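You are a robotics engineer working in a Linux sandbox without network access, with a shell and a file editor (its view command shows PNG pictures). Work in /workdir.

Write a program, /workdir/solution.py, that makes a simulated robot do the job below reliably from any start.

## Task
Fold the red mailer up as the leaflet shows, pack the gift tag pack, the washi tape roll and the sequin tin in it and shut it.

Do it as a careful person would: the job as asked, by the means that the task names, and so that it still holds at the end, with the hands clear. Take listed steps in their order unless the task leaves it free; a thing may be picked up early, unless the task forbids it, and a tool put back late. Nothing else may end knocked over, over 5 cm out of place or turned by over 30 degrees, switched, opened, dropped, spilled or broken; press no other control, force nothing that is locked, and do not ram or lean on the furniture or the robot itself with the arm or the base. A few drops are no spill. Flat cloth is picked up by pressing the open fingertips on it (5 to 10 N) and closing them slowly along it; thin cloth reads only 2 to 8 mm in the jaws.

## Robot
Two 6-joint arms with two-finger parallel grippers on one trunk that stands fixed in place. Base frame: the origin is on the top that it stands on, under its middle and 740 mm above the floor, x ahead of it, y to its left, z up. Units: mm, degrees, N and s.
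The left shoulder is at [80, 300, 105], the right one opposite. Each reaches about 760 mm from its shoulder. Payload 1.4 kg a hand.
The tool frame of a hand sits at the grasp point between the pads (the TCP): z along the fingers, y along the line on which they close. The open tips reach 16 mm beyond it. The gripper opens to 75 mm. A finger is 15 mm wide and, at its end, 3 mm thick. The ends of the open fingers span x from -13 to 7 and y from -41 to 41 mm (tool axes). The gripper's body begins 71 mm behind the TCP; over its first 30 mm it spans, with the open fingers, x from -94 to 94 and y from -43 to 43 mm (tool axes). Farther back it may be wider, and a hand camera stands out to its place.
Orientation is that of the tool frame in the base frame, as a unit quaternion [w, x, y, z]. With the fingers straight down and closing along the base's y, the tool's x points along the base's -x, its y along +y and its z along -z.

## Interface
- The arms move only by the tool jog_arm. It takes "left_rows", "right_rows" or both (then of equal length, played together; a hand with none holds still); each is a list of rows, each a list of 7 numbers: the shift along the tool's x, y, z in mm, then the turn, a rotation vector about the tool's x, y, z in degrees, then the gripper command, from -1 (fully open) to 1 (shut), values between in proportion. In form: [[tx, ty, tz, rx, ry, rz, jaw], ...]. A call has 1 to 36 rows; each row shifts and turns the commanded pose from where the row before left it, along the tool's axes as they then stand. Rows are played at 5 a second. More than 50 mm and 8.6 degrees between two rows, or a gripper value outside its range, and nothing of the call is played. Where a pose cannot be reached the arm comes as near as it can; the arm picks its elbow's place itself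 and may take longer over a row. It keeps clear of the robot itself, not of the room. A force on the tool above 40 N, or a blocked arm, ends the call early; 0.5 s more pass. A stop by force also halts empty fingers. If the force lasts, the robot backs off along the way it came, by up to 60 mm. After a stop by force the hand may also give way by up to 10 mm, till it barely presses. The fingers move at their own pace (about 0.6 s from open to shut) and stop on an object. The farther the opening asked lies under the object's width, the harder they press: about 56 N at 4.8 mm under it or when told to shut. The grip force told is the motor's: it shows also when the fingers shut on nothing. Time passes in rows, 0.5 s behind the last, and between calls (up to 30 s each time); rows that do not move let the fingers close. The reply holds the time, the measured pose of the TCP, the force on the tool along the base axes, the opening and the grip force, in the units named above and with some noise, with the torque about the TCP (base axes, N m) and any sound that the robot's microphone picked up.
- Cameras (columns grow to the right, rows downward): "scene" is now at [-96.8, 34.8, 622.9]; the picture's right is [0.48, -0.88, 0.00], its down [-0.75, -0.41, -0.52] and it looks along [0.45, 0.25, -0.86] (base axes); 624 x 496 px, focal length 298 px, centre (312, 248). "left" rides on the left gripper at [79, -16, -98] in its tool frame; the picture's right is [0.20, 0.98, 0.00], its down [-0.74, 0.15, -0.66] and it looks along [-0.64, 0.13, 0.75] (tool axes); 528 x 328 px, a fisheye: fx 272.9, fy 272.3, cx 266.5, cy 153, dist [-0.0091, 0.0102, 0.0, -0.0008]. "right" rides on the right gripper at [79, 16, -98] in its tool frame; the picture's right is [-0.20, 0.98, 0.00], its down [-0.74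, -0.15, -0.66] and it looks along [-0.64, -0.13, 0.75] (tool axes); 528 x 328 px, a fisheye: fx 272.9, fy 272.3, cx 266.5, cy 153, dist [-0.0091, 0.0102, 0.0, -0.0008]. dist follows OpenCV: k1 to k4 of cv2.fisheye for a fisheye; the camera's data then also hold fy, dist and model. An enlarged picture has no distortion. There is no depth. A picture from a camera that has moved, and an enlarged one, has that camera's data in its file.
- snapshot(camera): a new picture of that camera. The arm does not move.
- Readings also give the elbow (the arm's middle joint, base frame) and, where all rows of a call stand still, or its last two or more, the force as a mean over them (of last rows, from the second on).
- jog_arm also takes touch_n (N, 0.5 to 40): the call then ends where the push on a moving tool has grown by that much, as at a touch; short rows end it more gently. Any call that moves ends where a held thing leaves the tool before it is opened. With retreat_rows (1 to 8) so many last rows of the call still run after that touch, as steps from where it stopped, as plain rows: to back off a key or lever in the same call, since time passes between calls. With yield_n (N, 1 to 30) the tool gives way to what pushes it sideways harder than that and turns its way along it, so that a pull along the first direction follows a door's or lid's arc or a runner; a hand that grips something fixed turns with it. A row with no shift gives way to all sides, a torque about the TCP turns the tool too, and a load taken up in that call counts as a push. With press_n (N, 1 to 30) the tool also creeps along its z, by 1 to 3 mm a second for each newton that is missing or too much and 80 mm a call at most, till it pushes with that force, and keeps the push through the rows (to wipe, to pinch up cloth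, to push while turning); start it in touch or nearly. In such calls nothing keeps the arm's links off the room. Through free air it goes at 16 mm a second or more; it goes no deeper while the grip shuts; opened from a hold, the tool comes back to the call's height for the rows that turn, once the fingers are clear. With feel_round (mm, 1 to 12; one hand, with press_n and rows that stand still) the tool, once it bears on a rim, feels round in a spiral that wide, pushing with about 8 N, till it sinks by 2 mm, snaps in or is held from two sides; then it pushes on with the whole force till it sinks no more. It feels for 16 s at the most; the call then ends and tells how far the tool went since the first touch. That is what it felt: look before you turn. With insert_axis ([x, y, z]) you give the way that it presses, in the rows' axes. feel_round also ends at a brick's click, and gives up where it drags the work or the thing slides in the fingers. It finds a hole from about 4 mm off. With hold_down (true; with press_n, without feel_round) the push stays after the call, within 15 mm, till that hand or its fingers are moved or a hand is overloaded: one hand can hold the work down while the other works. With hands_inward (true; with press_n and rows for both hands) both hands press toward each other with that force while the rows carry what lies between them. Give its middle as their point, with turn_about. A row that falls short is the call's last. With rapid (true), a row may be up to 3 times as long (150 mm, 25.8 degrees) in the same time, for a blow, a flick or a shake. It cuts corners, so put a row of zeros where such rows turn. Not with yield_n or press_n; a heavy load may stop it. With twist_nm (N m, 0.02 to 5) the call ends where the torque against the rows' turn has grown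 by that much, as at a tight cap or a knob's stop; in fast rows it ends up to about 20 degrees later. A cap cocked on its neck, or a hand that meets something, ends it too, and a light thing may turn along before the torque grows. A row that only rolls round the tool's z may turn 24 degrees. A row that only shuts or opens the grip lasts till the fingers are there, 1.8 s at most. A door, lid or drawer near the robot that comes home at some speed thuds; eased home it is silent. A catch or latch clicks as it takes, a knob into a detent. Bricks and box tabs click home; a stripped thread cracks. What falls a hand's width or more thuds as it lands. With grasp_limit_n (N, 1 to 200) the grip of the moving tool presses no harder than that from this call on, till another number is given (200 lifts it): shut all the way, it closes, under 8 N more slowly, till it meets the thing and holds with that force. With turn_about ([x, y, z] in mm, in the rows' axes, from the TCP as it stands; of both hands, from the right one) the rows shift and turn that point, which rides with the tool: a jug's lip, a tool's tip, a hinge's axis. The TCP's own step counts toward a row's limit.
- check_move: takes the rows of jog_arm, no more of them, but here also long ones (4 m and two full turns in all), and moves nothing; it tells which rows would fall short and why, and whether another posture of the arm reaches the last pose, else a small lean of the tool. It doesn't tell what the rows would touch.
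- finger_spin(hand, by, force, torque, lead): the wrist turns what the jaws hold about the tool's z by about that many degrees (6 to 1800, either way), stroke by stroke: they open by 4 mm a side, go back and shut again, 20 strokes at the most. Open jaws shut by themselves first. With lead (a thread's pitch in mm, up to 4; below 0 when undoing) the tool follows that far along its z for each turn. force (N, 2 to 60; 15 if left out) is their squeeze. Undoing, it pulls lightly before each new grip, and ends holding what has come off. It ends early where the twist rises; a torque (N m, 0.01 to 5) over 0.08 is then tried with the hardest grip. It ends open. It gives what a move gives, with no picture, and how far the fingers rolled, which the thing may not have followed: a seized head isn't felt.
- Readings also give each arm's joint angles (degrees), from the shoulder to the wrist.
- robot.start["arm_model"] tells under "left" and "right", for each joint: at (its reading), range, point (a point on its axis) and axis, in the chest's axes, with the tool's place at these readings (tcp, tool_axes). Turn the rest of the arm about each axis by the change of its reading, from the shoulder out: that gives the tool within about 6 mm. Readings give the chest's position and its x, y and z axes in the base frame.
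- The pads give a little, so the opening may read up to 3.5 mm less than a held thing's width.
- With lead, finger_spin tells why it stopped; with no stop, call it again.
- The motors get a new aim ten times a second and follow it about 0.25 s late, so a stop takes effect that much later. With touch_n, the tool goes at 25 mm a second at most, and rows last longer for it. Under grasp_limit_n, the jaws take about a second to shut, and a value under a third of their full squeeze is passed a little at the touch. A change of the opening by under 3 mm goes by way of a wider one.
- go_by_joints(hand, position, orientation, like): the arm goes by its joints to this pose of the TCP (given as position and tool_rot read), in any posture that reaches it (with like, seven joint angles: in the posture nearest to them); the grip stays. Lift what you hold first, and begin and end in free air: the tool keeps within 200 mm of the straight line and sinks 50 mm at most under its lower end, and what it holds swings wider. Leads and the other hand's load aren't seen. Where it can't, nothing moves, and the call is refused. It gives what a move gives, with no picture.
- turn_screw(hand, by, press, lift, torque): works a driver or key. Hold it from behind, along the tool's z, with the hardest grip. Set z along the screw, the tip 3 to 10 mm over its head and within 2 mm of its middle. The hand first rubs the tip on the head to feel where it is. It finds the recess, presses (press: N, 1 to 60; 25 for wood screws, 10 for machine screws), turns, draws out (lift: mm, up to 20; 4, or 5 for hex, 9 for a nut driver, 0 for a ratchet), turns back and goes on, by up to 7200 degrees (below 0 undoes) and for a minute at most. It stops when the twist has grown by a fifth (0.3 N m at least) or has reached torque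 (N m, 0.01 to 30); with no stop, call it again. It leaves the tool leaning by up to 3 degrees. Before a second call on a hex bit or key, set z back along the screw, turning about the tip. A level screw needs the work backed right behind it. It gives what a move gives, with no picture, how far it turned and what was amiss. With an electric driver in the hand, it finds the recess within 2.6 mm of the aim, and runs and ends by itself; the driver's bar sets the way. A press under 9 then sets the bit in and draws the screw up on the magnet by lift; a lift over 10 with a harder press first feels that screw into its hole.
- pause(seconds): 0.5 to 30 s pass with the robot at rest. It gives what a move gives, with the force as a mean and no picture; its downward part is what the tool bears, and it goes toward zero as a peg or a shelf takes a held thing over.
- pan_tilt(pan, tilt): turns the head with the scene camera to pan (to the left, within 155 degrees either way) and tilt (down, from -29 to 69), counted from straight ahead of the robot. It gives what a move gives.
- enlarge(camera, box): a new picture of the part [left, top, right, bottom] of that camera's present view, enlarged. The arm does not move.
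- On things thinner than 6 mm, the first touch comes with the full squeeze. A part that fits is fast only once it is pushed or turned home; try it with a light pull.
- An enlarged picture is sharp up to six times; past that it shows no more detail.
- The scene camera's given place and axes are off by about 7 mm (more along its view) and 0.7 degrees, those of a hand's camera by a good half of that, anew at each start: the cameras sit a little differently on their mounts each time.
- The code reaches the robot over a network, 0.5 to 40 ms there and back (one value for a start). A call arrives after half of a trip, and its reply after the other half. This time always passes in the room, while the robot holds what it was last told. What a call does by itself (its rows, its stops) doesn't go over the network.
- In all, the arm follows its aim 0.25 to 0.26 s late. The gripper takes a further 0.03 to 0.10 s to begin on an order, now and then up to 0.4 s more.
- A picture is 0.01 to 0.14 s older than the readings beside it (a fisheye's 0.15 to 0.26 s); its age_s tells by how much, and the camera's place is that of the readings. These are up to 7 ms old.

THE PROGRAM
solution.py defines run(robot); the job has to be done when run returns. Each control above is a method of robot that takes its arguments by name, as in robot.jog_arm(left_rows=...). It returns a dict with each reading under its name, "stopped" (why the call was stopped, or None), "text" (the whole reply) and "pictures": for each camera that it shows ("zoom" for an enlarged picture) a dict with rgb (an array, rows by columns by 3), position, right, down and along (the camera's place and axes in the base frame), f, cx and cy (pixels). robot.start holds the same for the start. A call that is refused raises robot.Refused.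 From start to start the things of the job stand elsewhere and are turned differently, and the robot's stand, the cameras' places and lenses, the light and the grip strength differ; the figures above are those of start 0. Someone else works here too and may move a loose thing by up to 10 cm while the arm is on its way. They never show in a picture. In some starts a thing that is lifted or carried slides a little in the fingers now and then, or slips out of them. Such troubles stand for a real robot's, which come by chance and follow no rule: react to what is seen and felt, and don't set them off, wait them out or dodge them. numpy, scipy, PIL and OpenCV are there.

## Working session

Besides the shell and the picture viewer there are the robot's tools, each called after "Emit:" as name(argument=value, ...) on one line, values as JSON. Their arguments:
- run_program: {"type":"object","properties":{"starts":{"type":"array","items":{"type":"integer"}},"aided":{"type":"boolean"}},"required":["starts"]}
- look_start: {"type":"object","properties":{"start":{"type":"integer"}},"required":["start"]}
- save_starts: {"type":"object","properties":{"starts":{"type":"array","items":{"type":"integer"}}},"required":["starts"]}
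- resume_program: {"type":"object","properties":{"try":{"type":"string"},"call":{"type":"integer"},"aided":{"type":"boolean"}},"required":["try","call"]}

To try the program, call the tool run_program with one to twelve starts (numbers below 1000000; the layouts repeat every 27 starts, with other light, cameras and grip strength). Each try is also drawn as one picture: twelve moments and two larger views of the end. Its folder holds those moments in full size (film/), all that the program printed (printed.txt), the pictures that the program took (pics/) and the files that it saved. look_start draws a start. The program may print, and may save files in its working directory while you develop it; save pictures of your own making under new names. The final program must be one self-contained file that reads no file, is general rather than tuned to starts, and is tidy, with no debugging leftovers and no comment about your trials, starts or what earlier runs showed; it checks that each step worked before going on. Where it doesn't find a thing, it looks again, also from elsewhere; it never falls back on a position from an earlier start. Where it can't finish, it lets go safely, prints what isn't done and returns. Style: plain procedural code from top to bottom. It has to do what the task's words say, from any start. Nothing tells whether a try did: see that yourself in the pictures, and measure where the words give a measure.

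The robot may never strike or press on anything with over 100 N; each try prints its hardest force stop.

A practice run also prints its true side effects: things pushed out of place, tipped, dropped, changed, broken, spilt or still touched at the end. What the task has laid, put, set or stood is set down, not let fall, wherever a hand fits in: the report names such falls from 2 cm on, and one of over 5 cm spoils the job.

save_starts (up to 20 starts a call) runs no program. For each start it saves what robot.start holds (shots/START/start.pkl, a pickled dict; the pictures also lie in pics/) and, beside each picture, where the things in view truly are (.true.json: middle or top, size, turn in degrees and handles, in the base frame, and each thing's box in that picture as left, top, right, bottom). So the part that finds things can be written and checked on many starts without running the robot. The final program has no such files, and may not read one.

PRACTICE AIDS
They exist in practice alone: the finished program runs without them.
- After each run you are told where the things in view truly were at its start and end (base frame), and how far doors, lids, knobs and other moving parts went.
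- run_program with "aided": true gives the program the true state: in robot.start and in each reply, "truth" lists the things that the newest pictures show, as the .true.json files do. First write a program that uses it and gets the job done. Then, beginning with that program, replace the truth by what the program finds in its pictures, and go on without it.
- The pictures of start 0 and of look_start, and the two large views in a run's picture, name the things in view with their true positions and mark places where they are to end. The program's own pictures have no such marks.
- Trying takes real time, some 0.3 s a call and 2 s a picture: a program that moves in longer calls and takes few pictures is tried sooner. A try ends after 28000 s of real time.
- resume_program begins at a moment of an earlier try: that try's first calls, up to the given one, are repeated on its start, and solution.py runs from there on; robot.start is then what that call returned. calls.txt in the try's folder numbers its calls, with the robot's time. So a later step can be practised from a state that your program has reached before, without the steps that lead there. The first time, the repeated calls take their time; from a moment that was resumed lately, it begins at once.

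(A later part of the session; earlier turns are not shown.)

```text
truly, parts that move: red mailer left lid wing turns from 90 (shut) to 0 (open) degrees: 0 at the start, 0 to 0.1 on the way, 0.1 at the end; red mailer tuck flap turns from 90 (shut) to 0 (open) degrees: -0 at the start, -18.2 to 42.8 on the way, -2.5 at the end; red mailer lid turns from 90 (shut) to 0 (open) degrees: -0 at the start, -34 to 10.9 on the way, -14.8 at the end; red mailer left back ear turns from 90 (shut) to 0 (open) degrees: 0 at the start, -61.4 to 151.7 on the way, 88 at the end; red mailer back wall turns from 90 (shut) to 0 (open) degrees: -0 at the start, -0.1 to 156 on the way, 82.1 at the end; red mailer right lid wing turns from 90 (shut) to 0 (open) degrees: 0 at the start, 0 to 0.2 on the way, 0.1 at the end; red mailer right inner wall turns from 90 (shut) to 0 (open) degrees: 0 at the start, -0.1 to 0 on the way, -0 at the end; red mailer left outer wall turns from 90 (shut) to 0 (open) degrees: 0 at the start, 0 to 1.3 on the way, 0.3 at the end
NOT DONE fold a back ear in

start 71: the program ran to its end; ended at 946 s after 522 calls; force stops 0; side effects: none; picture: runs/087_start71/film.png
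truly, at the start (base frame, mm): red mailer middle [291.0, 175.0, 2.0], turned 115.0 degrees; gift tag pack middle [59.0, 684.0, 14.0], turned 35.0 degrees; red mailer inside top [287.0, 174.0, 3.0], turned 115.0 degrees; washi tape roll middle [106.0, 608.0, 14.0], turned 32.0 degrees; sequin tin middle [154.0, 532.0, 14.0], turned 32.0 degrees; red mailer right front ear middle [323.0, 326.0, 2.0], turned to -0.0 degrees (shut 90.0, open 0.0); red mailer front wall middle [376.0, 215.0, 2.0], turned to 0.0 degrees (shut 90.0, open 0.0); red mailer right outer wall middle [235.0, 294.0, 2.0], turned to 0.0 degrees (shut 90.0, open 0.0); red mailer right wall top middle [220.0, 326.0, 2.0], turned to 0.0 degrees (shut 90.0, open 0.0); red mailer left front ear middle [427.0, 104.0, 2.0], turned to -0.0 degrees (shut 90.0, open 0.0); red mailer right inner wall middle [205.0, 358.0, 2.0], turned to 0.0 degrees (shut 90.0, open 0.0); red mailer left outer wall middle [347.0, 57.0, 2.0], turned to 0.0 degrees (shut 90.0, open 0.0); red mailer right back ear middle [155.0, 247.0, 2.0], turned to 0.0 degrees (shut 90.0, open 0.0); red mailer back wall middle [206.0, 135.0, 2.0], turned to -0.0 degrees (shut 90.0, open 0.0); red mailer left wall top middle [362.0, 24.0, 2.0], turned to 0.0 degrees (shut 90.0, open 0.0); red mailer left inner wall middle [377.0, -8.0, 2.0], turned to 0.0 degrees (shut 90.0, open 0.0)
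truly, at the end (base frame, mm): red mailer middle [272.0, -12.0, 2.0], turned -111.0 degrees; red mailer inside top [275.0, -13.0, 3.0], turned -111.0 degrees; red mailer right wall top middle [237.0, -101.0, 67.0], turned to 82.9 degrees (shut 90.0, open 0.0); red mailer right outer wall middle [236.0, -104.0, 34.0], turned to 89.6 degrees (shut 90.0, open 0.0); red mailer left front ear middle [271.0, 90.0, 35.0], turned to 89.6 degrees (shut 90.0, open 0.0); red mailer left wall top middle [306.0, 77.0, 67.0], turned to 82.7 degrees (shut 90.0, open 0.0); red mailer right inner wall middle [239.0, -97.0, 35.0], turned to 96.5 degrees (shut 90.0, open 0.0); red mailer right lid wing middle [241.0, -92.0, 40.0], turned to 93.0 degrees (shut 90.0, open 0.0); red mailer left outer wall middle [307.0, 80.0, 34.0], turned to 89.6 degrees (shut 90.0, open 0.0); red mailer left inner wall middle [305.0, 73.0, 35.0], turned to 96.6 degrees (shut 90.0, open 0.0); red mailer left lid wing middle [303.0, 68.0, 40.0], turned to 92.7 degrees (shut 90.0, open 0.0); red mailer right front ear middle [202.0, -87.0, 35.0], turned to 89.7 degrees (shut 90.0, open 0.0); red mailer back wall middle [328.0, -34.0, 34.0], turned to 91.2 degrees (shut 90.0, open 0.0); red mailer lid middle [272.0, -12.0, 64.0], turned to 91.0 degrees (shut 90.0, open 0.0); red mailer front wall middle [211.0, 12.0, 34.0], turned to 83.9 degrees (shut 90.0, open 0.0); red mailer tuck flap middle [217.0, 9.0, 33.0], turned to 88.5 degrees (shut 90.0, open 0.0)
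truly, parts that move: red mailer right front ear turns from 90 (shut) to 0 (open) degrees: -0 at the start, -0 to 166.6 on the way, 89.7 at the end; red mailer front wall turns from 90 (shut) to 0 (open) degrees: 0 at the start, 0 to 91 on the way, 83.9 at the end; red mailer right outer wall turns from 90 (shut) to 0 (open) degrees: 0 at the start, 0 to 90.6 on the way, 89.6 at the end; red mailer right wall top turns from 90 (shut) to 0 (open) degrees: 0 at the start, 0 to 98.3 on the way, 82.9 at the end; red mailer left front ear turns from 90 (shut) to 0 (open) degrees: -0 at the start, -0 to 165.9 on the way, 89.6 at the end; red mailer right inner wall turns from 90 (shut) to 0 (open) degrees: 0 at the start, 0 to 110 on the way, 96.5 at the end; red mailer left outer wall turns from 90 (shut) to 0 (open) degrees: 0 at the start, 0 to 90.5 on the way, 89.6 at the end; red mailer right back ear turns from 90 (shut) to 0 (open) degrees: 0 at the start, -27 to 147.9 on the way, 89.6 at the end
done

start 72: the program ran to its end; ended at 918 s after 512 calls; force stops 0; side effects: none; picture: runs/087_start72/film.png
truly, at the start (base frame, mm): red mailer middle [223.0, 161.0, 2.0], turned 72.0 degrees; gift tag pack middle [165.0, 505.0, 14.0], turned 151.0 degrees; red mailer inside top [219.0, 162.0, 3.0], turned 72.0 degrees; washi tape roll middle [213.0, 582.0, 14.0], turned 148.0 degrees; sequin tin middle [260.0, 658.0, 14.0], turned 148.0 degrees; red mailer right front ear middle [349.0, 248.0, 2.0], turned to -0.0 degrees (shut 90.0, open 0.0); red mailer right wall top middle [275.0, 319.0, 2.0], turned to 0.0 degrees (shut 90.0, open 0.0); red mailer right inner wall middle [286.0, 353.0, 2.0], turned to 0.0 degrees (shut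 90.0, open 0.0); red mailer right outer wall middle [264.0, 285.0, 2.0], turned to 0.0 degrees (shut 90.0, open 0.0); red mailer front wall middle [312.0, 132.0, 2.0], turned to 0.0 degrees (shut 90.0, open 0.0); red mailer right back ear middle [173.0, 306.0, 2.0], turned to 0.0 degrees (shut 90.0, open 0.0); red mailer back wall middle [133.0, 190.0, 2.0], turned to -0.0 degrees (shut 90.0, open 0.0); red mailer left front ear middle [273.0, 16.0, 2.0], turned to -0.0 degrees (shut 90.0, open 0.0); red mailer right lid wing middle [80.0, 325.0, 2.0], turned to 0.0 degrees (shut 90.0, open 0.0); red mailer left outer wall middle [182.0, 36.0, 2.0], turned to 0.0 degrees (shut 90.0, open 0.0); small kit board middle [213.0, 582.0, 3.0], turned 148.0 degrees
truly, at the end (base frame, mm): red mailer middle [280.0, -14.0, 2.0], turned -114.0 degrees; red mailer inside top [284.0, -15.0, 3.0], turned -114.0 degrees; red mailer right wall top middle [242.0, -101.0, 67.0], turned to 85.0 degrees (shut 90.0, open 0.0); red mailer right outer wall middle [241.0, -104.0, 34.0], turned to 89.6 degrees (shut 90.0, open 0.0); red mailer right inner wall middle [244.0, -98.0, 35.0], turned to 94.3 degrees (shut 90.0, open 0.0); red mailer left wall top middle [319.0, 73.0, 67.0], turned to 82.9 degrees (shut 90.0, open 0.0); red mailer right lid wing middle [246.0, -93.0, 40.0], turned to 91.6 degrees (shut 90.0, open 0.0); red mailer left outer wall middle [320.0, 77.0, 34.0], turned to 89.6 degrees (shut 90.0, open 0.0); red mailer left inner wall middle [317.0, 70.0, 35.0], turned to 96.4 degrees (shut 90.0, open 0.0); red mailer left lid wing middle [315.0, 65.0, 40.0], turned to 93.3 degrees (shut 90.0, open 0.0); red mailer right front ear middle [210.0, -87.0, 34.0], turned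 to 89.7 degrees (shut 90.0, open 0.0); red mailer back wall middle [336.0, -38.0, 34.0], turned to 91.2 degrees (shut 90.0, open 0.0); red mailer lid middle [281.0, -14.0, 64.0], turned to 91.0 degrees (shut 90.0, open 0.0); red mailer front wall middle [223.0, 11.0, 34.0], turned to 87.9 degrees (shut 90.0, open 0.0); red mailer tuck flap middle [226.0, 10.0, 33.0], turned to 88.6 degrees (shut 90.0, open 0.0); small kit board middle [214.0, 583.0, 3.0], turned 148.0 degrees
truly, parts that move: red mailer right front ear turns from 90 (shut) to 0 (open) degrees: -0 at the start, -0 to 167.5 on the way, 89.7 at the end; red mailer right wall top turns from 90 (shut) to 0 (open) degrees: 0 at the start, -0.1 to 96.9 on the way, 85 at the end; red mailer right inner wall turns from 90 (shut) to 0 (open) degrees: 0 at the start, 0 to 109 on the way, 94.3 at the end; red mailer right outer wall turns from 90 (shut) to 0 (open) degrees: 0 at the start, -0.4 to 90.6 on the way, 89.6 at the end; red mailer front wall turns from 90 (shut) to 0 (open) degrees: 0 at the start, 0 to 90 on the way, 87.9 at the end; red mailer right back ear turns from 90 (shut) to 0 (open) degrees: 0 at the start, -22.2 to 151.2 on the way, 89.6 at the end; red mailer back wall turns from 90 (shut) to 0 (open) degrees: -0 at the start, -0.1 to 144.5 on the way, 91.2 at the end; red mailer left front ear turns from 90 (shut) to 0 (open) degrees: -0 at the start, -0 to 166.7 on the way, 89.7 at the end
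done

start 73: the program ran to its end; ended at 939 s after 518 calls; force stops 0; side effects: none; picture: runs/087_start73/film.png
truly, at the start (base frame, mm): red mailer middle [276.0, 162.0, 2.0], turned 63.0 degrees; gift tag pack middle [25.0, 689.0, 14.0], turned 39.0 degrees; red mailer inside top [272.0, 163.0, 3.0], turned 63.0 degrees; washi tape roll middle [78.0, 616.0, 14.0], turned 36.0 degrees; sequin tin middle [130.0, 543.0, 14.0], turned 36.0 degrees; red mailer right wall top middle [350.0, 311.0, 2.0], turned to 0.0 degrees (shut 90.0, open 0.0); red mailer right inner wall middle [366.0, 342.0, 2.0], turned to 0.0 degrees (shut 90.0, open 0.0); red mailer right outer wall middle [334.0, 279.0, 2.0], turned to 0.0 degrees (shut 90.0, open 0.0); red mailer right front ear middle [413.0, 230.0, 2.0], turned to -0.0 degrees (shut 90.0, open 0.0); red mailer right back ear middle [248.0, 313.0, 2.0], turned to 0.0 degrees (shut 90.0, open 0.0); red mailer front wall middle [360.0, 120.0, 2.0], turned to 0.0 degrees (shut 90.0, open 0.0); red mailer back wall middle [191.0, 204.0, 2.0], turned to -0.0 degrees (shut 90.0, open 0.0); red mailer right lid wing middle [158.0, 345.0, 2.0], turned to 0.0 degrees (shut 90.0, open 0.0); red mailer lid middle [109.0, 245.0, 2.0], turned to -0.0 degrees (shut 90.0, open 0.0); red mailer left front ear middle [304.0, 11.0, 2.0], turned to -0.0 degrees (shut 90.0, open 0.0); red mailer left outer wall middle [217.0, 44.0, 2.0], turned to 0.0 degrees (shut 90.0, open 0.0)
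truly, at the end (base frame, mm): red mailer middle [271.0, -11.0, 2.0], turned -112.0 degrees; red mailer inside top [275.0, -13.0, 3.0], turned -112.0 degrees; red mailer right wall top middle [235.0, -99.0, 67.0], turned to 87.7 degrees (shut 90.0, open 0.0); red mailer right outer wall middle [234.0, -102.0, 34.0], turned to 89.6 degrees (shut 90.0, open 0.0); red mailer left front ear middle [273.0, 91.0, 35.0], turned to 89.6 degrees (shut 90.0, open 0.0); red mailer left wall top middle [308.0, 77.0, 67.0], turned to 82.9 degrees (shut 90.0, open 0.0); red mailer right inner wall middle [237.0, -96.0, 35.0], turned to 91.7 degrees (shut 90.0, open 0.0); red mailer right lid wing middle [239.0, -91.0, 40.0], turned to 92.4 degrees (shut 90.0, open 0.0); red mailer left outer wall middle [309.0, 80.0, 34.0], turned to 89.6 degrees (shut 90.0, open 0.0); red mailer left inner wall middle [306.0, 74.0, 35.0], turned to 96.4 degrees (shut 90.0, open 0.0); red mailer left lid wing middle [304.0, 68.0, 40.0], turned to 93.7 degrees (shut 90.0, open 0.0); red mailer right front ear middle [201.0, -85.0, 35.0], turned to 89.6 degrees (shut 90.0, open 0.0); red mailer back wall middle [328.0, -34.0, 34.0], turned to 91.1 degrees (shut 90.0, open 0.0); red mailer lid middle [272.0, -11.0, 64.0], turned to 91.0 degrees (shut 90.0, open 0.0); red mailer front wall middle [211.0, 14.0, 34.0], turned to 84.2 degrees (shut 90.0, open 0.0); red mailer tuck flap middle [217.0, 11.0, 33.0], turned to 88.4 degrees (shut 90.0, open 0.0)
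truly, parts that move: red mailer right wall top turns from 90 (shut) to 0 (open) degrees: 0 at the start, 0 to 98.8 on the way, 87.7 at the end; red mailer right inner wall turns from 90 (shut) to 0 (open) degrees: 0 at the start, 0 to 110.7 on the way, 91.7 at the end; red mailer right outer wall turns from 90 (shut) to 0 (open) degrees: 0 at the start, -0.1 to 90.5 on the way, 89.6 at the end; red mailer right front ear turns from 90 (shut) to 0 (open) degrees: -0 at the start, -0 to 162.5 on the way, 89.6 at the end; red mailer right back ear turns from 90 (shut) to 0 (open) degrees: 0 at the start, -27.9 to 151.2 on the way, 89.6 at the end; red mailer front wall turns from 90 (shut) to 0 (open) degrees: 0 at the start, 0 to 90.8 on the way, 84.2 at the end; red mailer back wall turns from 90 (shut) to 0 (open) degrees: -0 at the start, -0.1 to 146.9 on the way, 91.1 at the end; red mailer right lid wing turns from 90 (shut) to 0 (open) degrees: 0 at the start, -0.5 to 162.6 on the way, 92.4 at the end
done

start 74: the program ran to its end; ended at 1000 s after 549 calls; force stops 0; side effects: none; picture: runs/087_start74/film.png
truly, at the start (base frame, mm): red mailer middle [348.0, 259.0, 2.0], turned 93.0 degrees; gift tag pack middle [171.0, 591.0, 14.0], turned -84.0 degrees; red mailer inside top [344.0, 258.0, 3.0], turned 93.0 degrees; washi tape roll middle [81.0, 587.0, 14.0], turned -87.0 degrees; sequin tin middle [-9.0, 582.0, 14.0], turned -87.0 degrees; red mailer front wall middle [442.0, 263.0, 2.0], turned to 0.0 degrees (shut 90.0, open 0.0); red mailer right front ear middle [434.0, 386.0, 2.0], turned to -0.0 degrees (shut 90.0, open 0.0); red mailer right outer wall middle [341.0, 389.0, 2.0], turned to 0.0 degrees (shut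 90.0, open 0.0); red mailer right wall top middle [339.0, 425.0, 2.0], turned to 0.0 degrees (shut 90.0, open 0.0); red mailer back wall middle [254.0, 254.0, 2.0], turned to -0.0 degrees (shut 90.0, open 0.0); red mailer left front ear middle [447.0, 141.0, 2.0], turned to -0.0 degrees (shut 90.0, open 0.0); red mailer right back ear middle [249.0, 376.0, 2.0], turned to 0.0 degrees (shut 90.0, open 0.0); red mailer left outer wall middle [355.0, 128.0, 2.0], turned to 0.0 degrees (shut 90.0, open 0.0); red mailer right inner wall middle [338.0, 460.0, 2.0], turned to 0.0 degrees (shut 90.0, open 0.0); red mailer left wall top middle [357.0, 92.0, 2.0], turned to 0.0 degrees (shut 90.0, open 0.0); red mailer left back ear middle [262.0, 131.0, 2.0], turned to 0.0 degrees (shut 90.0, open 0.0)
truly, at the end (base frame, mm): red mailer middle [270.0, -16.0, 2.0], turned -111.0 degrees; red mailer inside top [274.0, -17.0, 3.0], turned -111.0 degrees; red mailer right wall top middle [236.0, -105.0, 67.0], turned to 81.4 degrees (shut 90.0, open 0.0); red mailer right outer wall middle [235.0, -108.0, 34.0], turned to 89.6 degrees (shut 90.0, open 0.0); red mailer right inner wall middle [238.0, -101.0, 36.0], turned to 97.9 degrees (shut 90.0, open 0.0); red mailer right lid wing middle [240.0, -96.0, 40.0], turned to 92.0 degrees (shut 90.0, open 0.0); red mailer left front ear middle [270.0, 86.0, 36.0], turned to 89.9 degrees (shut 90.0, open 0.0); red mailer left wall top middle [305.0, 73.0, 67.0], turned to 82.7 degrees (shut 90.0, open 0.0); red mailer left outer wall middle [306.0, 76.0, 34.0], turned to 89.6 degrees (shut 90.0, open 0.0); red mailer right front ear middle [201.0, -91.0, 36.0], turned to 89.7 degrees (shut 90.0, open 0.0); red mailer left inner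 wall middle [303.0, 70.0, 35.0], turned to 96.6 degrees (shut 90.0, open 0.0); red mailer left lid wing middle [302.0, 64.0, 40.0], turned to 92.5 degrees (shut 90.0, open 0.0); red mailer back wall middle [327.0, -37.0, 34.0], turned to 91.2 degrees (shut 90.0, open 0.0); red mailer lid middle [271.0, -16.0, 64.0], turned to 91.0 degrees (shut 90.0, open 0.0); red mailer front wall middle [210.0, 8.0, 34.0], turned to 83.8 degrees (shut 90.0, open 0.0); red mailer tuck flap middle [215.0, 6.0, 33.0], turned to 88.4 degrees (shut 90.0, open 0.0)
truly, parts that move: red mailer front wall turns from 90 (shut) to 0 (open) degrees: 0 at the start, 0 to 91.2 on the way, 83.8 at the end; red mailer right front ear turns from 90 (shut) to 0 (open) degrees: -0 at the start, -0 to 167.3 on the way, 89.7 at the end; red mailer right outer wall turns from 90 (shut) to 0 (open) degrees: 0 at the start, 0 to 90.6 on the way, 89.6 at the end; red mailer right wall top turns from 90 (shut) to 0 (open) degrees: 0 at the start, 0 to 98.4 on the way, 81.4 at the end; red mailer back wall turns from 90 (shut) to 0 (open) degrees: -0 at the start, -0.1 to 147.6 on the way, 91.2 at the end; red mailer left front ear turns from 90 (shut) to 0 (open) degrees: -0 at the start, -0 to 165.1 on the way, 89.9 at the end; red mailer right back ear turns from 90 (shut) to 0 (open) degrees: 0 at the start, -30.3 to 151.6 on the way, 89.6 at the end; red mailer left outer wall turns from 90 (shut) to 0 (open) degrees: 0 at the start, 0 to 90.5 on the way, 89.6 at the end
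done

start 75: the program ran to its end; ended at 930 s after 510 calls; force stops 0; side effects: none; picture: runs/087_start75/film.png
truly, at the start (base frame, mm): red mailer middle [237.0, 156.0, 2.0], turned 100.0 degrees; gift tag pack middle [182.0, 481.0, 14.0], turned 160.0 degrees; red mailer inside top [233.0, 155.0, 3.0], turned 100.0 degrees; washi tape roll middle [217.0, 564.0, 14.0], turned 157.0 degrees; sequin tin middle [252.0, 647.0, 14.0], turned 157.0 degrees; red mailer right front ear middle [307.0, 292.0, 2.0], turned to -0.0 degrees (shut 90.0, open 0.0); red mailer front wall middle [329.0, 172.0, 2.0], turned to 0.0 degrees (shut 90.0, open 0.0); red mailer right outer wall middle [214.0, 285.0, 2.0], turned to 0.0 degrees (shut 90.0, open 0.0); red mailer right wall top middle [208.0, 320.0, 2.0], turned to 0.0 degrees (shut 90.0, open 0.0); red mailer right inner wall middle [202.0, 355.0, 2.0], turned to 0.0 degrees (shut 90.0, open 0.0); red mailer left front ear middle [349.0, 51.0, 2.0], turned to -0.0 degrees (shut 90.0, open 0.0); red mailer right back ear middle [124.0, 260.0, 2.0], turned to 0.0 degrees (shut 90.0, open 0.0); red mailer left inner wall middle [271.0, -43.0, 2.0], turned to 0.0 degrees (shut 90.0, open 0.0); red mailer back wall middle [144.0, 140.0, 2.0], turned to -0.0 degrees (shut 90.0, open 0.0); red mailer left outer wall middle [259.0, 27.0, 2.0], turned to 0.0 degrees (shut 90.0, open 0.0); red mailer left wall top middle [265.0, -9.0, 2.0], turned to 0.0 degrees (shut 90.0, open 0.0)
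truly, at the end (base frame, mm): red mailer middle [276.0, -14.0, 2.0], turned -112.0 degrees; red mailer inside top [280.0, -15.0, 3.0], turned -112.0 degrees; red mailer right wall top middle [240.0, -102.0, 67.0], turned to 82.9 degrees (shut 90.0, open 0.0); red mailer right outer wall middle [239.0, -105.0, 34.0], turned to 89.6 degrees (shut 90.0, open 0.0); red mailer left front ear middle [277.0, 88.0, 35.0], turned to 89.8 degrees (shut 90.0, open 0.0); red mailer left wall top middle [311.0, 74.0, 67.0], turned to 83.9 degrees (shut 90.0, open 0.0); red mailer right inner wall middle [242.0, -99.0, 35.0], turned to 96.4 degrees (shut 90.0, open 0.0); red mailer right lid wing middle [244.0, -93.0, 40.0], turned to 92.9 degrees (shut 90.0, open 0.0); red mailer left outer wall middle [313.0, 78.0, 34.0], turned to 89.6 degrees (shut 90.0, open 0.0); red mailer left inner wall middle [310.0, 71.0, 35.0], turned to 95.4 degrees (shut 90.0, open 0.0); red mailer left lid wing middle [308.0, 65.0, 40.0], turned to 93.5 degrees (shut 90.0, open 0.0); red mailer right front ear middle [205.0, -88.0, 35.0], turned to 89.7 degrees (shut 90.0, open 0.0); red mailer back wall middle [332.0, -37.0, 34.0], turned to 91.2 degrees (shut 90.0, open 0.0); red mailer lid middle [276.0, -14.0, 64.0], turned to 91.0 degrees (shut 90.0, open 0.0); red mailer front wall middle [216.0, 11.0, 34.0], turned to 83.9 degrees (shut 90.0, open 0.0); red mailer tuck flap middle [221.0, 8.0, 33.0], turned to 88.5 degrees (shut 90.0, open 0.0)
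truly, parts that move: red mailer right front ear turns from 90 (shut) to 0 (open) degrees: -0 at the start, -0 to 168 on the way, 89.7 at the end; red mailer front wall turns from 90 (shut) to 0 (open) degrees: 0 at the start, 0 to 90.2 on the way, 83.9 at the end; red mailer right outer wall turns from 90 (shut) to 0 (open) degrees: 0 at the start, 0 to 90.6 on the way, 89.6 at the end; red mailer right wall top turns from 90 (shut) to 0 (open) degrees: 0 at the start, 0 to 99 on the way, 82.9 at the end; red mailer right inner wall turns from 90 (shut) to 0 (open) degrees: 0 at the start, 0 to 111.1 on the way, 96.4 at the end; red mailer left front ear turns from 90 (shut) to 0 (open) degrees: -0 at the start, -0 to 165.3 on the way, 89.8 at the end; red mailer right back ear turns from 90 (shut) to 0 (open) degrees: 0 at the start, -27.8 to 152.8 on the way, 89.6 at the end; red mailer left inner wall turns from 90 (shut) to 0 (open) degrees: 0 at the start, 0 to 110.6 on the way, 95.4 at the end
done

start 76: the program ran to its end; ended at 939 s after 519 calls; force stops 0; side effects: none; picture: runs/087_start76/film.png
truly, at the start (base frame, mm): red mailer middle [305.0, 182.0, 2.0], turned 116.0 degrees; gift tag pack middle [425.0, 554.0, 14.0], turned -115.0 degrees; red mailer inside top [302.0, 180.0, 3.0], turned 116.0 degrees; washi tape roll middle [345.0, 596.0, 14.0], turned -118.0 degrees; sequin tin middle [265.0, 638.0, 14.0], turned -118.0 degrees; red mailer right inner wall middle [216.0, 363.0, 2.0], turned to 0.0 degrees (shut 90.0, open 0.0); small kit board middle [345.0, 596.0, 3.0], turned -118.0 degrees; red mailer right wall top middle [231.0, 332.0, 2.0], turned to 0.0 degrees (shut 90.0, open 0.0); red mailer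 right outer wall middle [247.0, 300.0, 2.0], turned to 0.0 degrees (shut 90.0, open 0.0); red mailer right front ear middle [334.0, 333.0, 2.0], turned to -0.0 degrees (shut 90.0, open 0.0); red mailer left inner wall middle [395.0, 1.0, 2.0], turned to 0.0 degrees (shut 90.0, open 0.0); red mailer right back ear middle [168.0, 251.0, 2.0], turned to 0.0 degrees (shut 90.0, open 0.0); red mailer left wall top middle [379.0, 33.0, 2.0], turned to 0.0 degrees (shut 90.0, open 0.0); red mailer left back ear middle [277.0, 31.0, 2.0], turned to 0.0 degrees (shut 90.0, open 0.0); mailer leaflet middle [-141.0, 314.0, 133.0], turned 86.0 degrees; red mailer right lid wing middle [88.0, 199.0, 2.0], turned to 0.0 degrees (shut 90.0, open 0.0)
truly, at the end (base frame, mm): red mailer middle [274.0, -6.0, 2.0], turned -112.0 degrees; red mailer right wall top middle [239.0, -94.0, 67.0], turned to 82.9 degrees (shut 90.0, open 0.0); red mailer right outer wall middle [237.0, -97.0, 34.0], turned to 89.6 degrees (shut 90.0, open 0.0); red mailer left front ear middle [276.0, 96.0, 34.0], turned to 89.6 degrees (shut 90.0, open 0.0); red mailer left wall top middle [309.0, 83.0, 67.0], turned to 88.5 degrees (shut 90.0, open 0.0); red mailer right inner wall middle [240.0, -91.0, 35.0], turned to 96.4 degrees (shut 90.0, open 0.0); red mailer right lid wing middle [242.0, -86.0, 40.0], turned to 92.9 degrees (shut 90.0, open 0.0); red mailer left outer wall middle [310.0, 86.0, 34.0], turned to 89.6 degrees (shut 90.0, open 0.0); red mailer left inner wall middle [307.0, 79.0, 35.0], turned to 90.9 degrees (shut 90.0, open 0.0); red mailer left lid wing middle [306.0, 74.0, 40.0], turned to 92.7 degrees (shut 90.0, open 0.0); red mailer right front ear middle [206.0, -81.0,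 34.0], turned to 89.6 degrees (shut 90.0, open 0.0); red mailer back wall middle [330.0, -28.0, 34.0], turned to 91.2 degrees (shut 90.0, open 0.0); red mailer lid middle [274.0, -6.0, 64.0], turned to 91.0 degrees (shut 90.0, open 0.0); red mailer front wall middle [215.0, 17.0, 34.0], turned to 87.6 degrees (shut 90.0, open 0.0); red mailer tuck flap middle [219.0, 16.0, 33.0], turned to 88.6 degrees (shut 90.0, open 0.0); small kit board middle [345.0, 596.0, 3.0], turned -118.0 degrees
truly, parts that move: red mailer right inner wall turns from 90 (shut) to 0 (open) degrees: 0 at the start, 0 to 110 on the way, 96.4 at the end; red mailer right wall top turns from 90 (shut) to 0 (open) degrees: 0 at the start, 0 to 98.5 on the way, 82.9 at the end; red mailer right outer wall turns from 90 (shut) to 0 (open) degrees: 0 at the start, 0 to 90.6 on the way, 89.6 at the end; red mailer right front ear turns from 90 (shut) to 0 (open) degrees: -0 at the start, -0 to 165.2 on the way, 89.6 at the end; red mailer left inner wall turns from 90 (shut) to 0 (open) degrees: 0 at the start, 0 to 110.1 on the way, 90.9 at the end; red mailer right back ear turns from 90 (shut) to 0 (open) degrees: 0 at the start, -27.6 to 150 on the way, 89.6 at the end; red mailer left wall top turns from 90 (shut) to 0 (open) degrees: 0 at the start, 0 to 98.6 on the way, 88.5 at the end; red mailer left back ear turns from 90 (shut) to 0 (open) degrees: 0 at the start, -27.6 to 147.4 on the way, 89.6 at the end
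done

start 77: the program ran to its end; ended at 937 s after 520 calls; force stops 0; side effects: none; picture: runs/087_start77/film.png
truly, at the start (base frame, mm): red mailer middle [293.0, 93.0, 2.0], turned 53.0 degrees; gift tag pack middle [212.0, 393.0, 14.0], turned 168.0 degrees; red mailer inside top [290.0, 96.0, 3.0], turned 53.0 degrees; washi tape roll middle [235.0, 480.0, 14.0], turned 165.0 degrees; sequin tin middle [258.0, 567.0, 14.0], turned 165.0 degrees; small kit board middle [235.0, 480.0, 3.0], turned 165.0 degrees; red mailer right lid wing middle [212.0, 295.0, 2.0], turned to 0.0 degrees (shut 90.0, open 0.0); red mailer left front ear middle [293.0, -60.0, 2.0], turned to -0.0 degrees (shut 90.0, open 0.0); red mailer tuck flap middle [74.0, 260.0, 2.0], turned to -0.0 degrees (shut 90.0, open 0.0); red mailer left inner wall middle [170.0, -68.0, 2.0], turned to 0.0 degrees (shut 90.0, open 0.0); red mailer right back ear middle [294.0, 247.0, 2.0], turned to 0.0 degrees (shut 90.0, open 0.0); red mailer left wall top middle [192.0, -39.0, 2.0], turned to 0.0 degrees (shut 90.0, open 0.0); red mailer front wall middle [368.0, 36.0, 2.0], turned to 0.0 degrees (shut 90.0, open 0.0); red mailer lid middle [145.0, 206.0, 2.0], turned to -0.0 degrees (shut 90.0, open 0.0); red mailer left outer wall middle [214.0, -11.0, 2.0], turned to 0.0 degrees (shut 90.0, open 0.0); red mailer right inner wall middle [416.0, 254.0, 2.0], turned to 0.0 degrees (shut 90.0, open 0.0)
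truly, at the end (base frame, mm): red mailer middle [264.0, -8.0, 2.0], turned -111.0 degrees; red mailer inside top [268.0, -9.0, 3.0], turned -111.0 degrees; red mailer right wall top middle [230.0, -97.0, 67.0], turned to 89.2 degrees (shut 90.0, open 0.0); small kit board middle [235.0, 481.0, 3.0], turned 165.0 degrees; red mailer right outer wall middle [229.0, -100.0, 34.0], turned to 89.6 degrees (shut 90.0, open 0.0); red mailer left wall top middle [298.0, 81.0, 67.0], turned to 84.8 degrees (shut 90.0, open 0.0); red mailer right inner wall middle [231.0, -93.0, 35.0], turned to 90.2 degrees (shut 90.0, open 0.0); red mailer right lid wing middle [233.0, -89.0, 40.0], turned to 90.5 degrees (shut 90.0, open 0.0); red mailer left outer wall middle [299.0, 84.0, 34.0], turned to 89.6 degrees (shut 90.0, open 0.0); red mailer left inner wall middle [296.0, 78.0, 35.0], turned to 94.6 degrees (shut 90.0, open 0.0); red mailer left lid wing middle [294.0, 71.0, 40.0], turned to 95.2 degrees (shut 90.0, open 0.0); red mailer right front ear middle [198.0, -84.0, 33.0], turned to 89.5 degrees (shut 90.0, open 0.0); red mailer back wall middle [321.0, -29.0, 34.0], turned to 91.2 degrees (shut 90.0, open 0.0); red mailer lid middle [264.0, -8.0, 64.0], turned to 91.0 degrees (shut 90.0, open 0.0); red mailer front wall middle [206.0, 15.0, 34.0], turned to 88.6 degrees (shut 90.0, open 0.0); red mailer tuck flap middle [209.0, 13.0, 33.0], turned to 88.6 degrees (shut 90.0, open 0.0)
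truly, parts that move: red mailer right lid wing turns from 90 (shut) to 0 (open) degrees: 0 at the start, -2.4 to 160.1 on the way, 90.5 at the end; red mailer left front ear turns from 90 (shut) to 0 (open) degrees: -0 at the start, -0 to 164.5 on the way, 89.5 at the end; red mailer tuck flap turns from 90 (shut) to 0 (open) degrees: -0 at the start, -18.1 to 122.3 on the way, 88.6 at the end; red mailer left inner wall turns from 90 (shut) to 0 (open) degrees: 0 at the start, 0 to 111.7 on the way, 94.6 at the end; red mailer right back ear turns from 90 (shut) to 0 (open) degrees: 0 at the start, -27.9 to 151 on the way, 89.6 at the end; red mailer left wall top turns from 90 (shut) to 0 (open) degrees: 0 at the start, 0 to 98.8 on the way, 84.8 at the end; red mailer front wall turns from 90 (shut) to 0 (open) degrees: 0 at the start, 0 to 90.9 on the way, 88.6 at the end; red mailer lid turns from 90 (shut) to 0 (open) degrees: -0 at the start, -15.9 to 91.1 on the way, 91 at the end
done

start 78: the program ran to its end; ended at 917 s after 511 calls; force stops 0; side effects: none; picture: runs/087_start78/film.png
truly, at the start (base frame, mm): red mailer middle [267.0, 164.0, 2.0], turned 66.0 degrees; gift tag pack middle [141.0, 684.0, 14.0], turned -7.0 degrees; red mailer inside top [263.0, 166.0, 3.0], turned 66.0 degrees; washi tape roll middle [125.0, 596.0, 14.0], turned -10.0 degrees; sequin tin middle [109.0, 507.0, 14.0], turned -10.0 degrees; red mailer right front ear middle [402.0, 237.0, 2.0], turned to -0.0 degrees (shut 90.0, open 0.0); red mailer right wall top middle [336.0, 316.0, 2.0], turned to 0.0 degrees (shut 90.0, open 0.0); red mailer right inner wall middle [350.0, 348.0, 2.0], turned to 0.0 degrees (shut 90.0, open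 0.0); red mailer right outer wall middle [321.0, 283.0, 2.0], turned to 0.0 degrees (shut 90.0, open 0.0); red mailer right back ear middle [233.0, 314.0, 2.0], turned to 0.0 degrees (shut 90.0, open 0.0); red mailer front wall middle [352.0, 125.0, 2.0], turned to 0.0 degrees (shut 90.0, open 0.0); red mailer back wall middle [181.0, 203.0, 2.0], turned to -0.0 degrees (shut 90.0, open 0.0); red mailer right lid wing middle [142.0, 343.0, 2.0], turned to 0.0 degrees (shut 90.0, open 0.0); red mailer left front ear middle [300.0, 14.0, 2.0], turned to -0.0 degrees (shut 90.0, open 0.0); red mailer lid middle [97.0, 241.0, 2.0], turned to -0.0 degrees (shut 90.0, open 0.0); red mailer left outer wall middle [212.0, 45.0, 2.0], turned to 0.0 degrees (shut 90.0, open 0.0)
truly, at the end (base frame, mm): red mailer middle [271.0, -11.0, 2.0], turned -112.0 degrees; red mailer inside top [275.0, -13.0, 3.0], turned -112.0 degrees; red mailer right wall top middle [235.0, -100.0, 67.0], turned to 82.7 degrees (shut 90.0, open 0.0); red mailer right outer wall middle [234.0, -103.0, 34.0], turned to 89.6 degrees (shut 90.0, open 0.0); red mailer left front ear middle [272.0, 91.0, 35.0], turned to 89.5 degrees (shut 90.0, open 0.0); red mailer left wall top middle [306.0, 77.0, 67.0], turned to 82.6 degrees (shut 90.0, open 0.0); red mailer right inner wall middle [237.0, -96.0, 35.0], turned to 96.7 degrees (shut 90.0, open 0.0); red mailer right lid wing middle [239.0, -91.0, 40.0], turned to 93.4 degrees (shut 90.0, open 0.0); red mailer left outer wall middle [307.0, 80.0, 34.0], turned to 89.6 degrees (shut 90.0, open 0.0); red mailer left inner wall middle [305.0, 74.0, 35.0], turned to 96.7 degrees (shut 90.0, open 0.0); red mailer left lid wing middle [303.0, 68.0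, 40.0], turned to 93.2 degrees (shut 90.0, open 0.0); red mailer right front ear middle [201.0, -86.0, 35.0], turned to 89.5 degrees (shut 90.0, open 0.0); red mailer back wall middle [327.0, -34.0, 34.0], turned to 91.2 degrees (shut 90.0, open 0.0); red mailer lid middle [271.0, -11.0, 64.0], turned to 91.0 degrees (shut 90.0, open 0.0); red mailer front wall middle [211.0, 13.0, 34.0], turned to 84.8 degrees (shut 90.0, open 0.0); red mailer tuck flap middle [216.0, 11.0, 33.0], turned to 88.5 degrees (shut 90.0, open 0.0)
truly, parts that move: red mailer right front ear turns from 90 (shut) to 0 (open) degrees: -0 at the start, -0 to 166.2 on the way, 89.5 at the end; red mailer right wall top turns from 90 (shut) to 0 (open) degrees: 0 at the start, -0.1 to 98.8 on the way, 82.7 at the end; red mailer right inner wall turns from 90 (shut) to 0 (open) degrees: 0 at the start, 0 to 110 on the way, 96.7 at the end; red mailer right outer wall turns from 90 (shut) to 0 (open) degrees: 0 at the start, 0 to 90.6 on the way, 89.6 at the end; red mailer right back ear turns from 90 (shut) to 0 (open) degrees: 0 at the start, -28.1 to 151.1 on the way, 89.6 at the end; red mailer front wall turns from 90 (shut) to 0 (open) degrees: 0 at the start, 0 to 91.1 on the way, 84.8 at the end; red mailer back wall turns from 90 (shut) to 0 (open) degrees: -0 at the start, -0.1 to 147.1 on the way, 91.2 at the end; red mailer right lid wing turns from 90 (shut) to 0 (open) degrees: 0 at the start, -0.2 to 162.5 on the way, 93.4 at the end
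done

start 79: the program ran to its end; ended at 948 s after 512 calls; force stops 0; side effects: none; picture: runs/087_start79/film.png
truly, at the start (base frame, mm): red mailer middle [260.0, 184.0, 2.0], turned 114.0 degrees; gift tag pack middle [113.0, 477.0, 14.0], turned 167.0 degrees; red mailer inside top [257.0, 182.0, 3.0], turned 114.0 degrees; washi tape roll middle [137.0, 564.0, 14.0], turned 164.0 degrees; sequin tin middle [162.0, 651.0, 14.0], turned 164.0 degrees; red mailer front wall middle [346.0, 222.0, 2.0], turned to 0.0 degrees (shut 90.0, open 0.0); red mailer right front ear middle [295.0, 334.0, 2.0], turned to -0.0 degrees (shut 90.0, open 0.0); red mailer left front ear middle [395.0, 110.0, 2.0], turned to -0.0 degrees (shut 90.0, open 0.0); red mailer right outer wall middle [207.0, 304.0, 2.0], turned to 0.0 degrees (shut 90.0, open 0.0); red mailer right wall top middle [192.0, 336.0, 2.0], turned to 0.0 degrees (shut 90.0, open 0.0); red mailer right inner wall middle [178.0, 369.0, 2.0], turned to 0.0 degrees (shut 90.0, open 0.0); red mailer left outer wall middle [314.0, 64.0, 2.0], turned to 0.0 degrees (shut 90.0, open 0.0); red mailer back wall middle [174.0, 146.0, 2.0], turned to -0.0 degrees (shut 90.0, open 0.0); red mailer left wall top middle [328.0, 32.0, 2.0], turned to 0.0 degrees (shut 90.0, open 0.0); red mailer right back ear middle [126.0, 258.0, 2.0], turned to 0.0 degrees (shut 90.0, open 0.0); red mailer left inner wall middle [343.0, -1.0, 2.0], turned to 0.0 degrees (shut 90.0, open 0.0)
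truly, at the end (base frame, mm): red mailer middle [273.0, -12.0, 2.0], turned -113.0 degrees; red mailer inside top [276.0, -13.0, 3.0], turned -113.0 degrees; red mailer right wall top middle [236.0, -99.0, 67.0], turned to 82.2 degrees (shut 90.0, open 0.0); red mailer right outer wall middle [234.0, -102.0, 34.0], turned to 89.6 degrees (shut 90.0, open 0.0); red mailer right inner wall middle [237.0, -96.0, 35.0], turned to 97.1 degrees (shut 90.0, open 0.0); red mailer right lid wing middle [240.0, -91.0, 40.0], turned to 93.4 degrees (shut 90.0, open 0.0); red mailer left front ear middle [275.0, 90.0, 35.0], turned to 89.5 degrees (shut 90.0, open 0.0); red mailer left wall top middle [309.0, 76.0, 67.0], turned to 86.0 degrees (shut 90.0, open 0.0); red mailer left outer wall middle [311.0, 79.0, 34.0], turned to 89.6 degrees (shut 90.0, open 0.0); red mailer left inner wall middle [308.0, 73.0, 35.0], turned to 93.4 degrees (shut 90.0, open 0.0); red mailer right front ear middle [201.0, -85.0, 35.0], turned to 89.5 degrees (shut 90.0, open 0.0); red mailer left lid wing middle [306.0, 68.0, 40.0], turned to 91.4 degrees (shut 90.0, open 0.0); red mailer back wall middle [329.0, -35.0, 34.0], turned to 91.2 degrees (shut 90.0, open 0.0); red mailer lid middle [273.0, -12.0, 64.0], turned to 91.0 degrees (shut 90.0, open 0.0); red mailer front wall middle [213.0, 14.0, 34.0], turned to 84.3 degrees (shut 90.0, open 0.0); red mailer tuck flap middle [218.0, 11.0, 33.0], turned to 88.5 degrees (shut 90.0, open 0.0)
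truly, parts that move: red mailer front wall turns from 90 (shut) to 0 (open) degrees: 0 at the start, 0 to 91.2 on the way, 84.3 at the end; red mailer right front ear turns from 90 (shut) to 0 (open) degrees: -0 at the start, -0 to 165.4 on the way, 89.5 at the end; red mailer left front ear turns from 90 (shut) to 0 (open) degrees: -0 at the start, -0 to 165.1 on the way, 89.5 at the end; red mailer right outer wall turns from 90 (shut) to 0 (open) degrees: 0 at the start, 0 to 90.6 on the way, 89.6 at the end; red mailer right wall top turns from 90 (shut) to 0 (open) degrees: 0 at the start, 0 to 96.9 on the way, 82.2 at the end; red mailer right inner wall turns from 90 (shut) to 0 (open) degrees: 0 at the start, 0 to 111.7 on the way, 97.1 at the end; red mailer left outer wall turns from 90 (shut) to 0 (open) degrees: 0 at the start, -0.1 to 90.5 on the way, 89.6 at the end; red mailer back wall turns from 90 (shut) to 0 (open) degrees: -0 at the start, -0.1 to 147.1 on the way, 91.2 at the end
done
```

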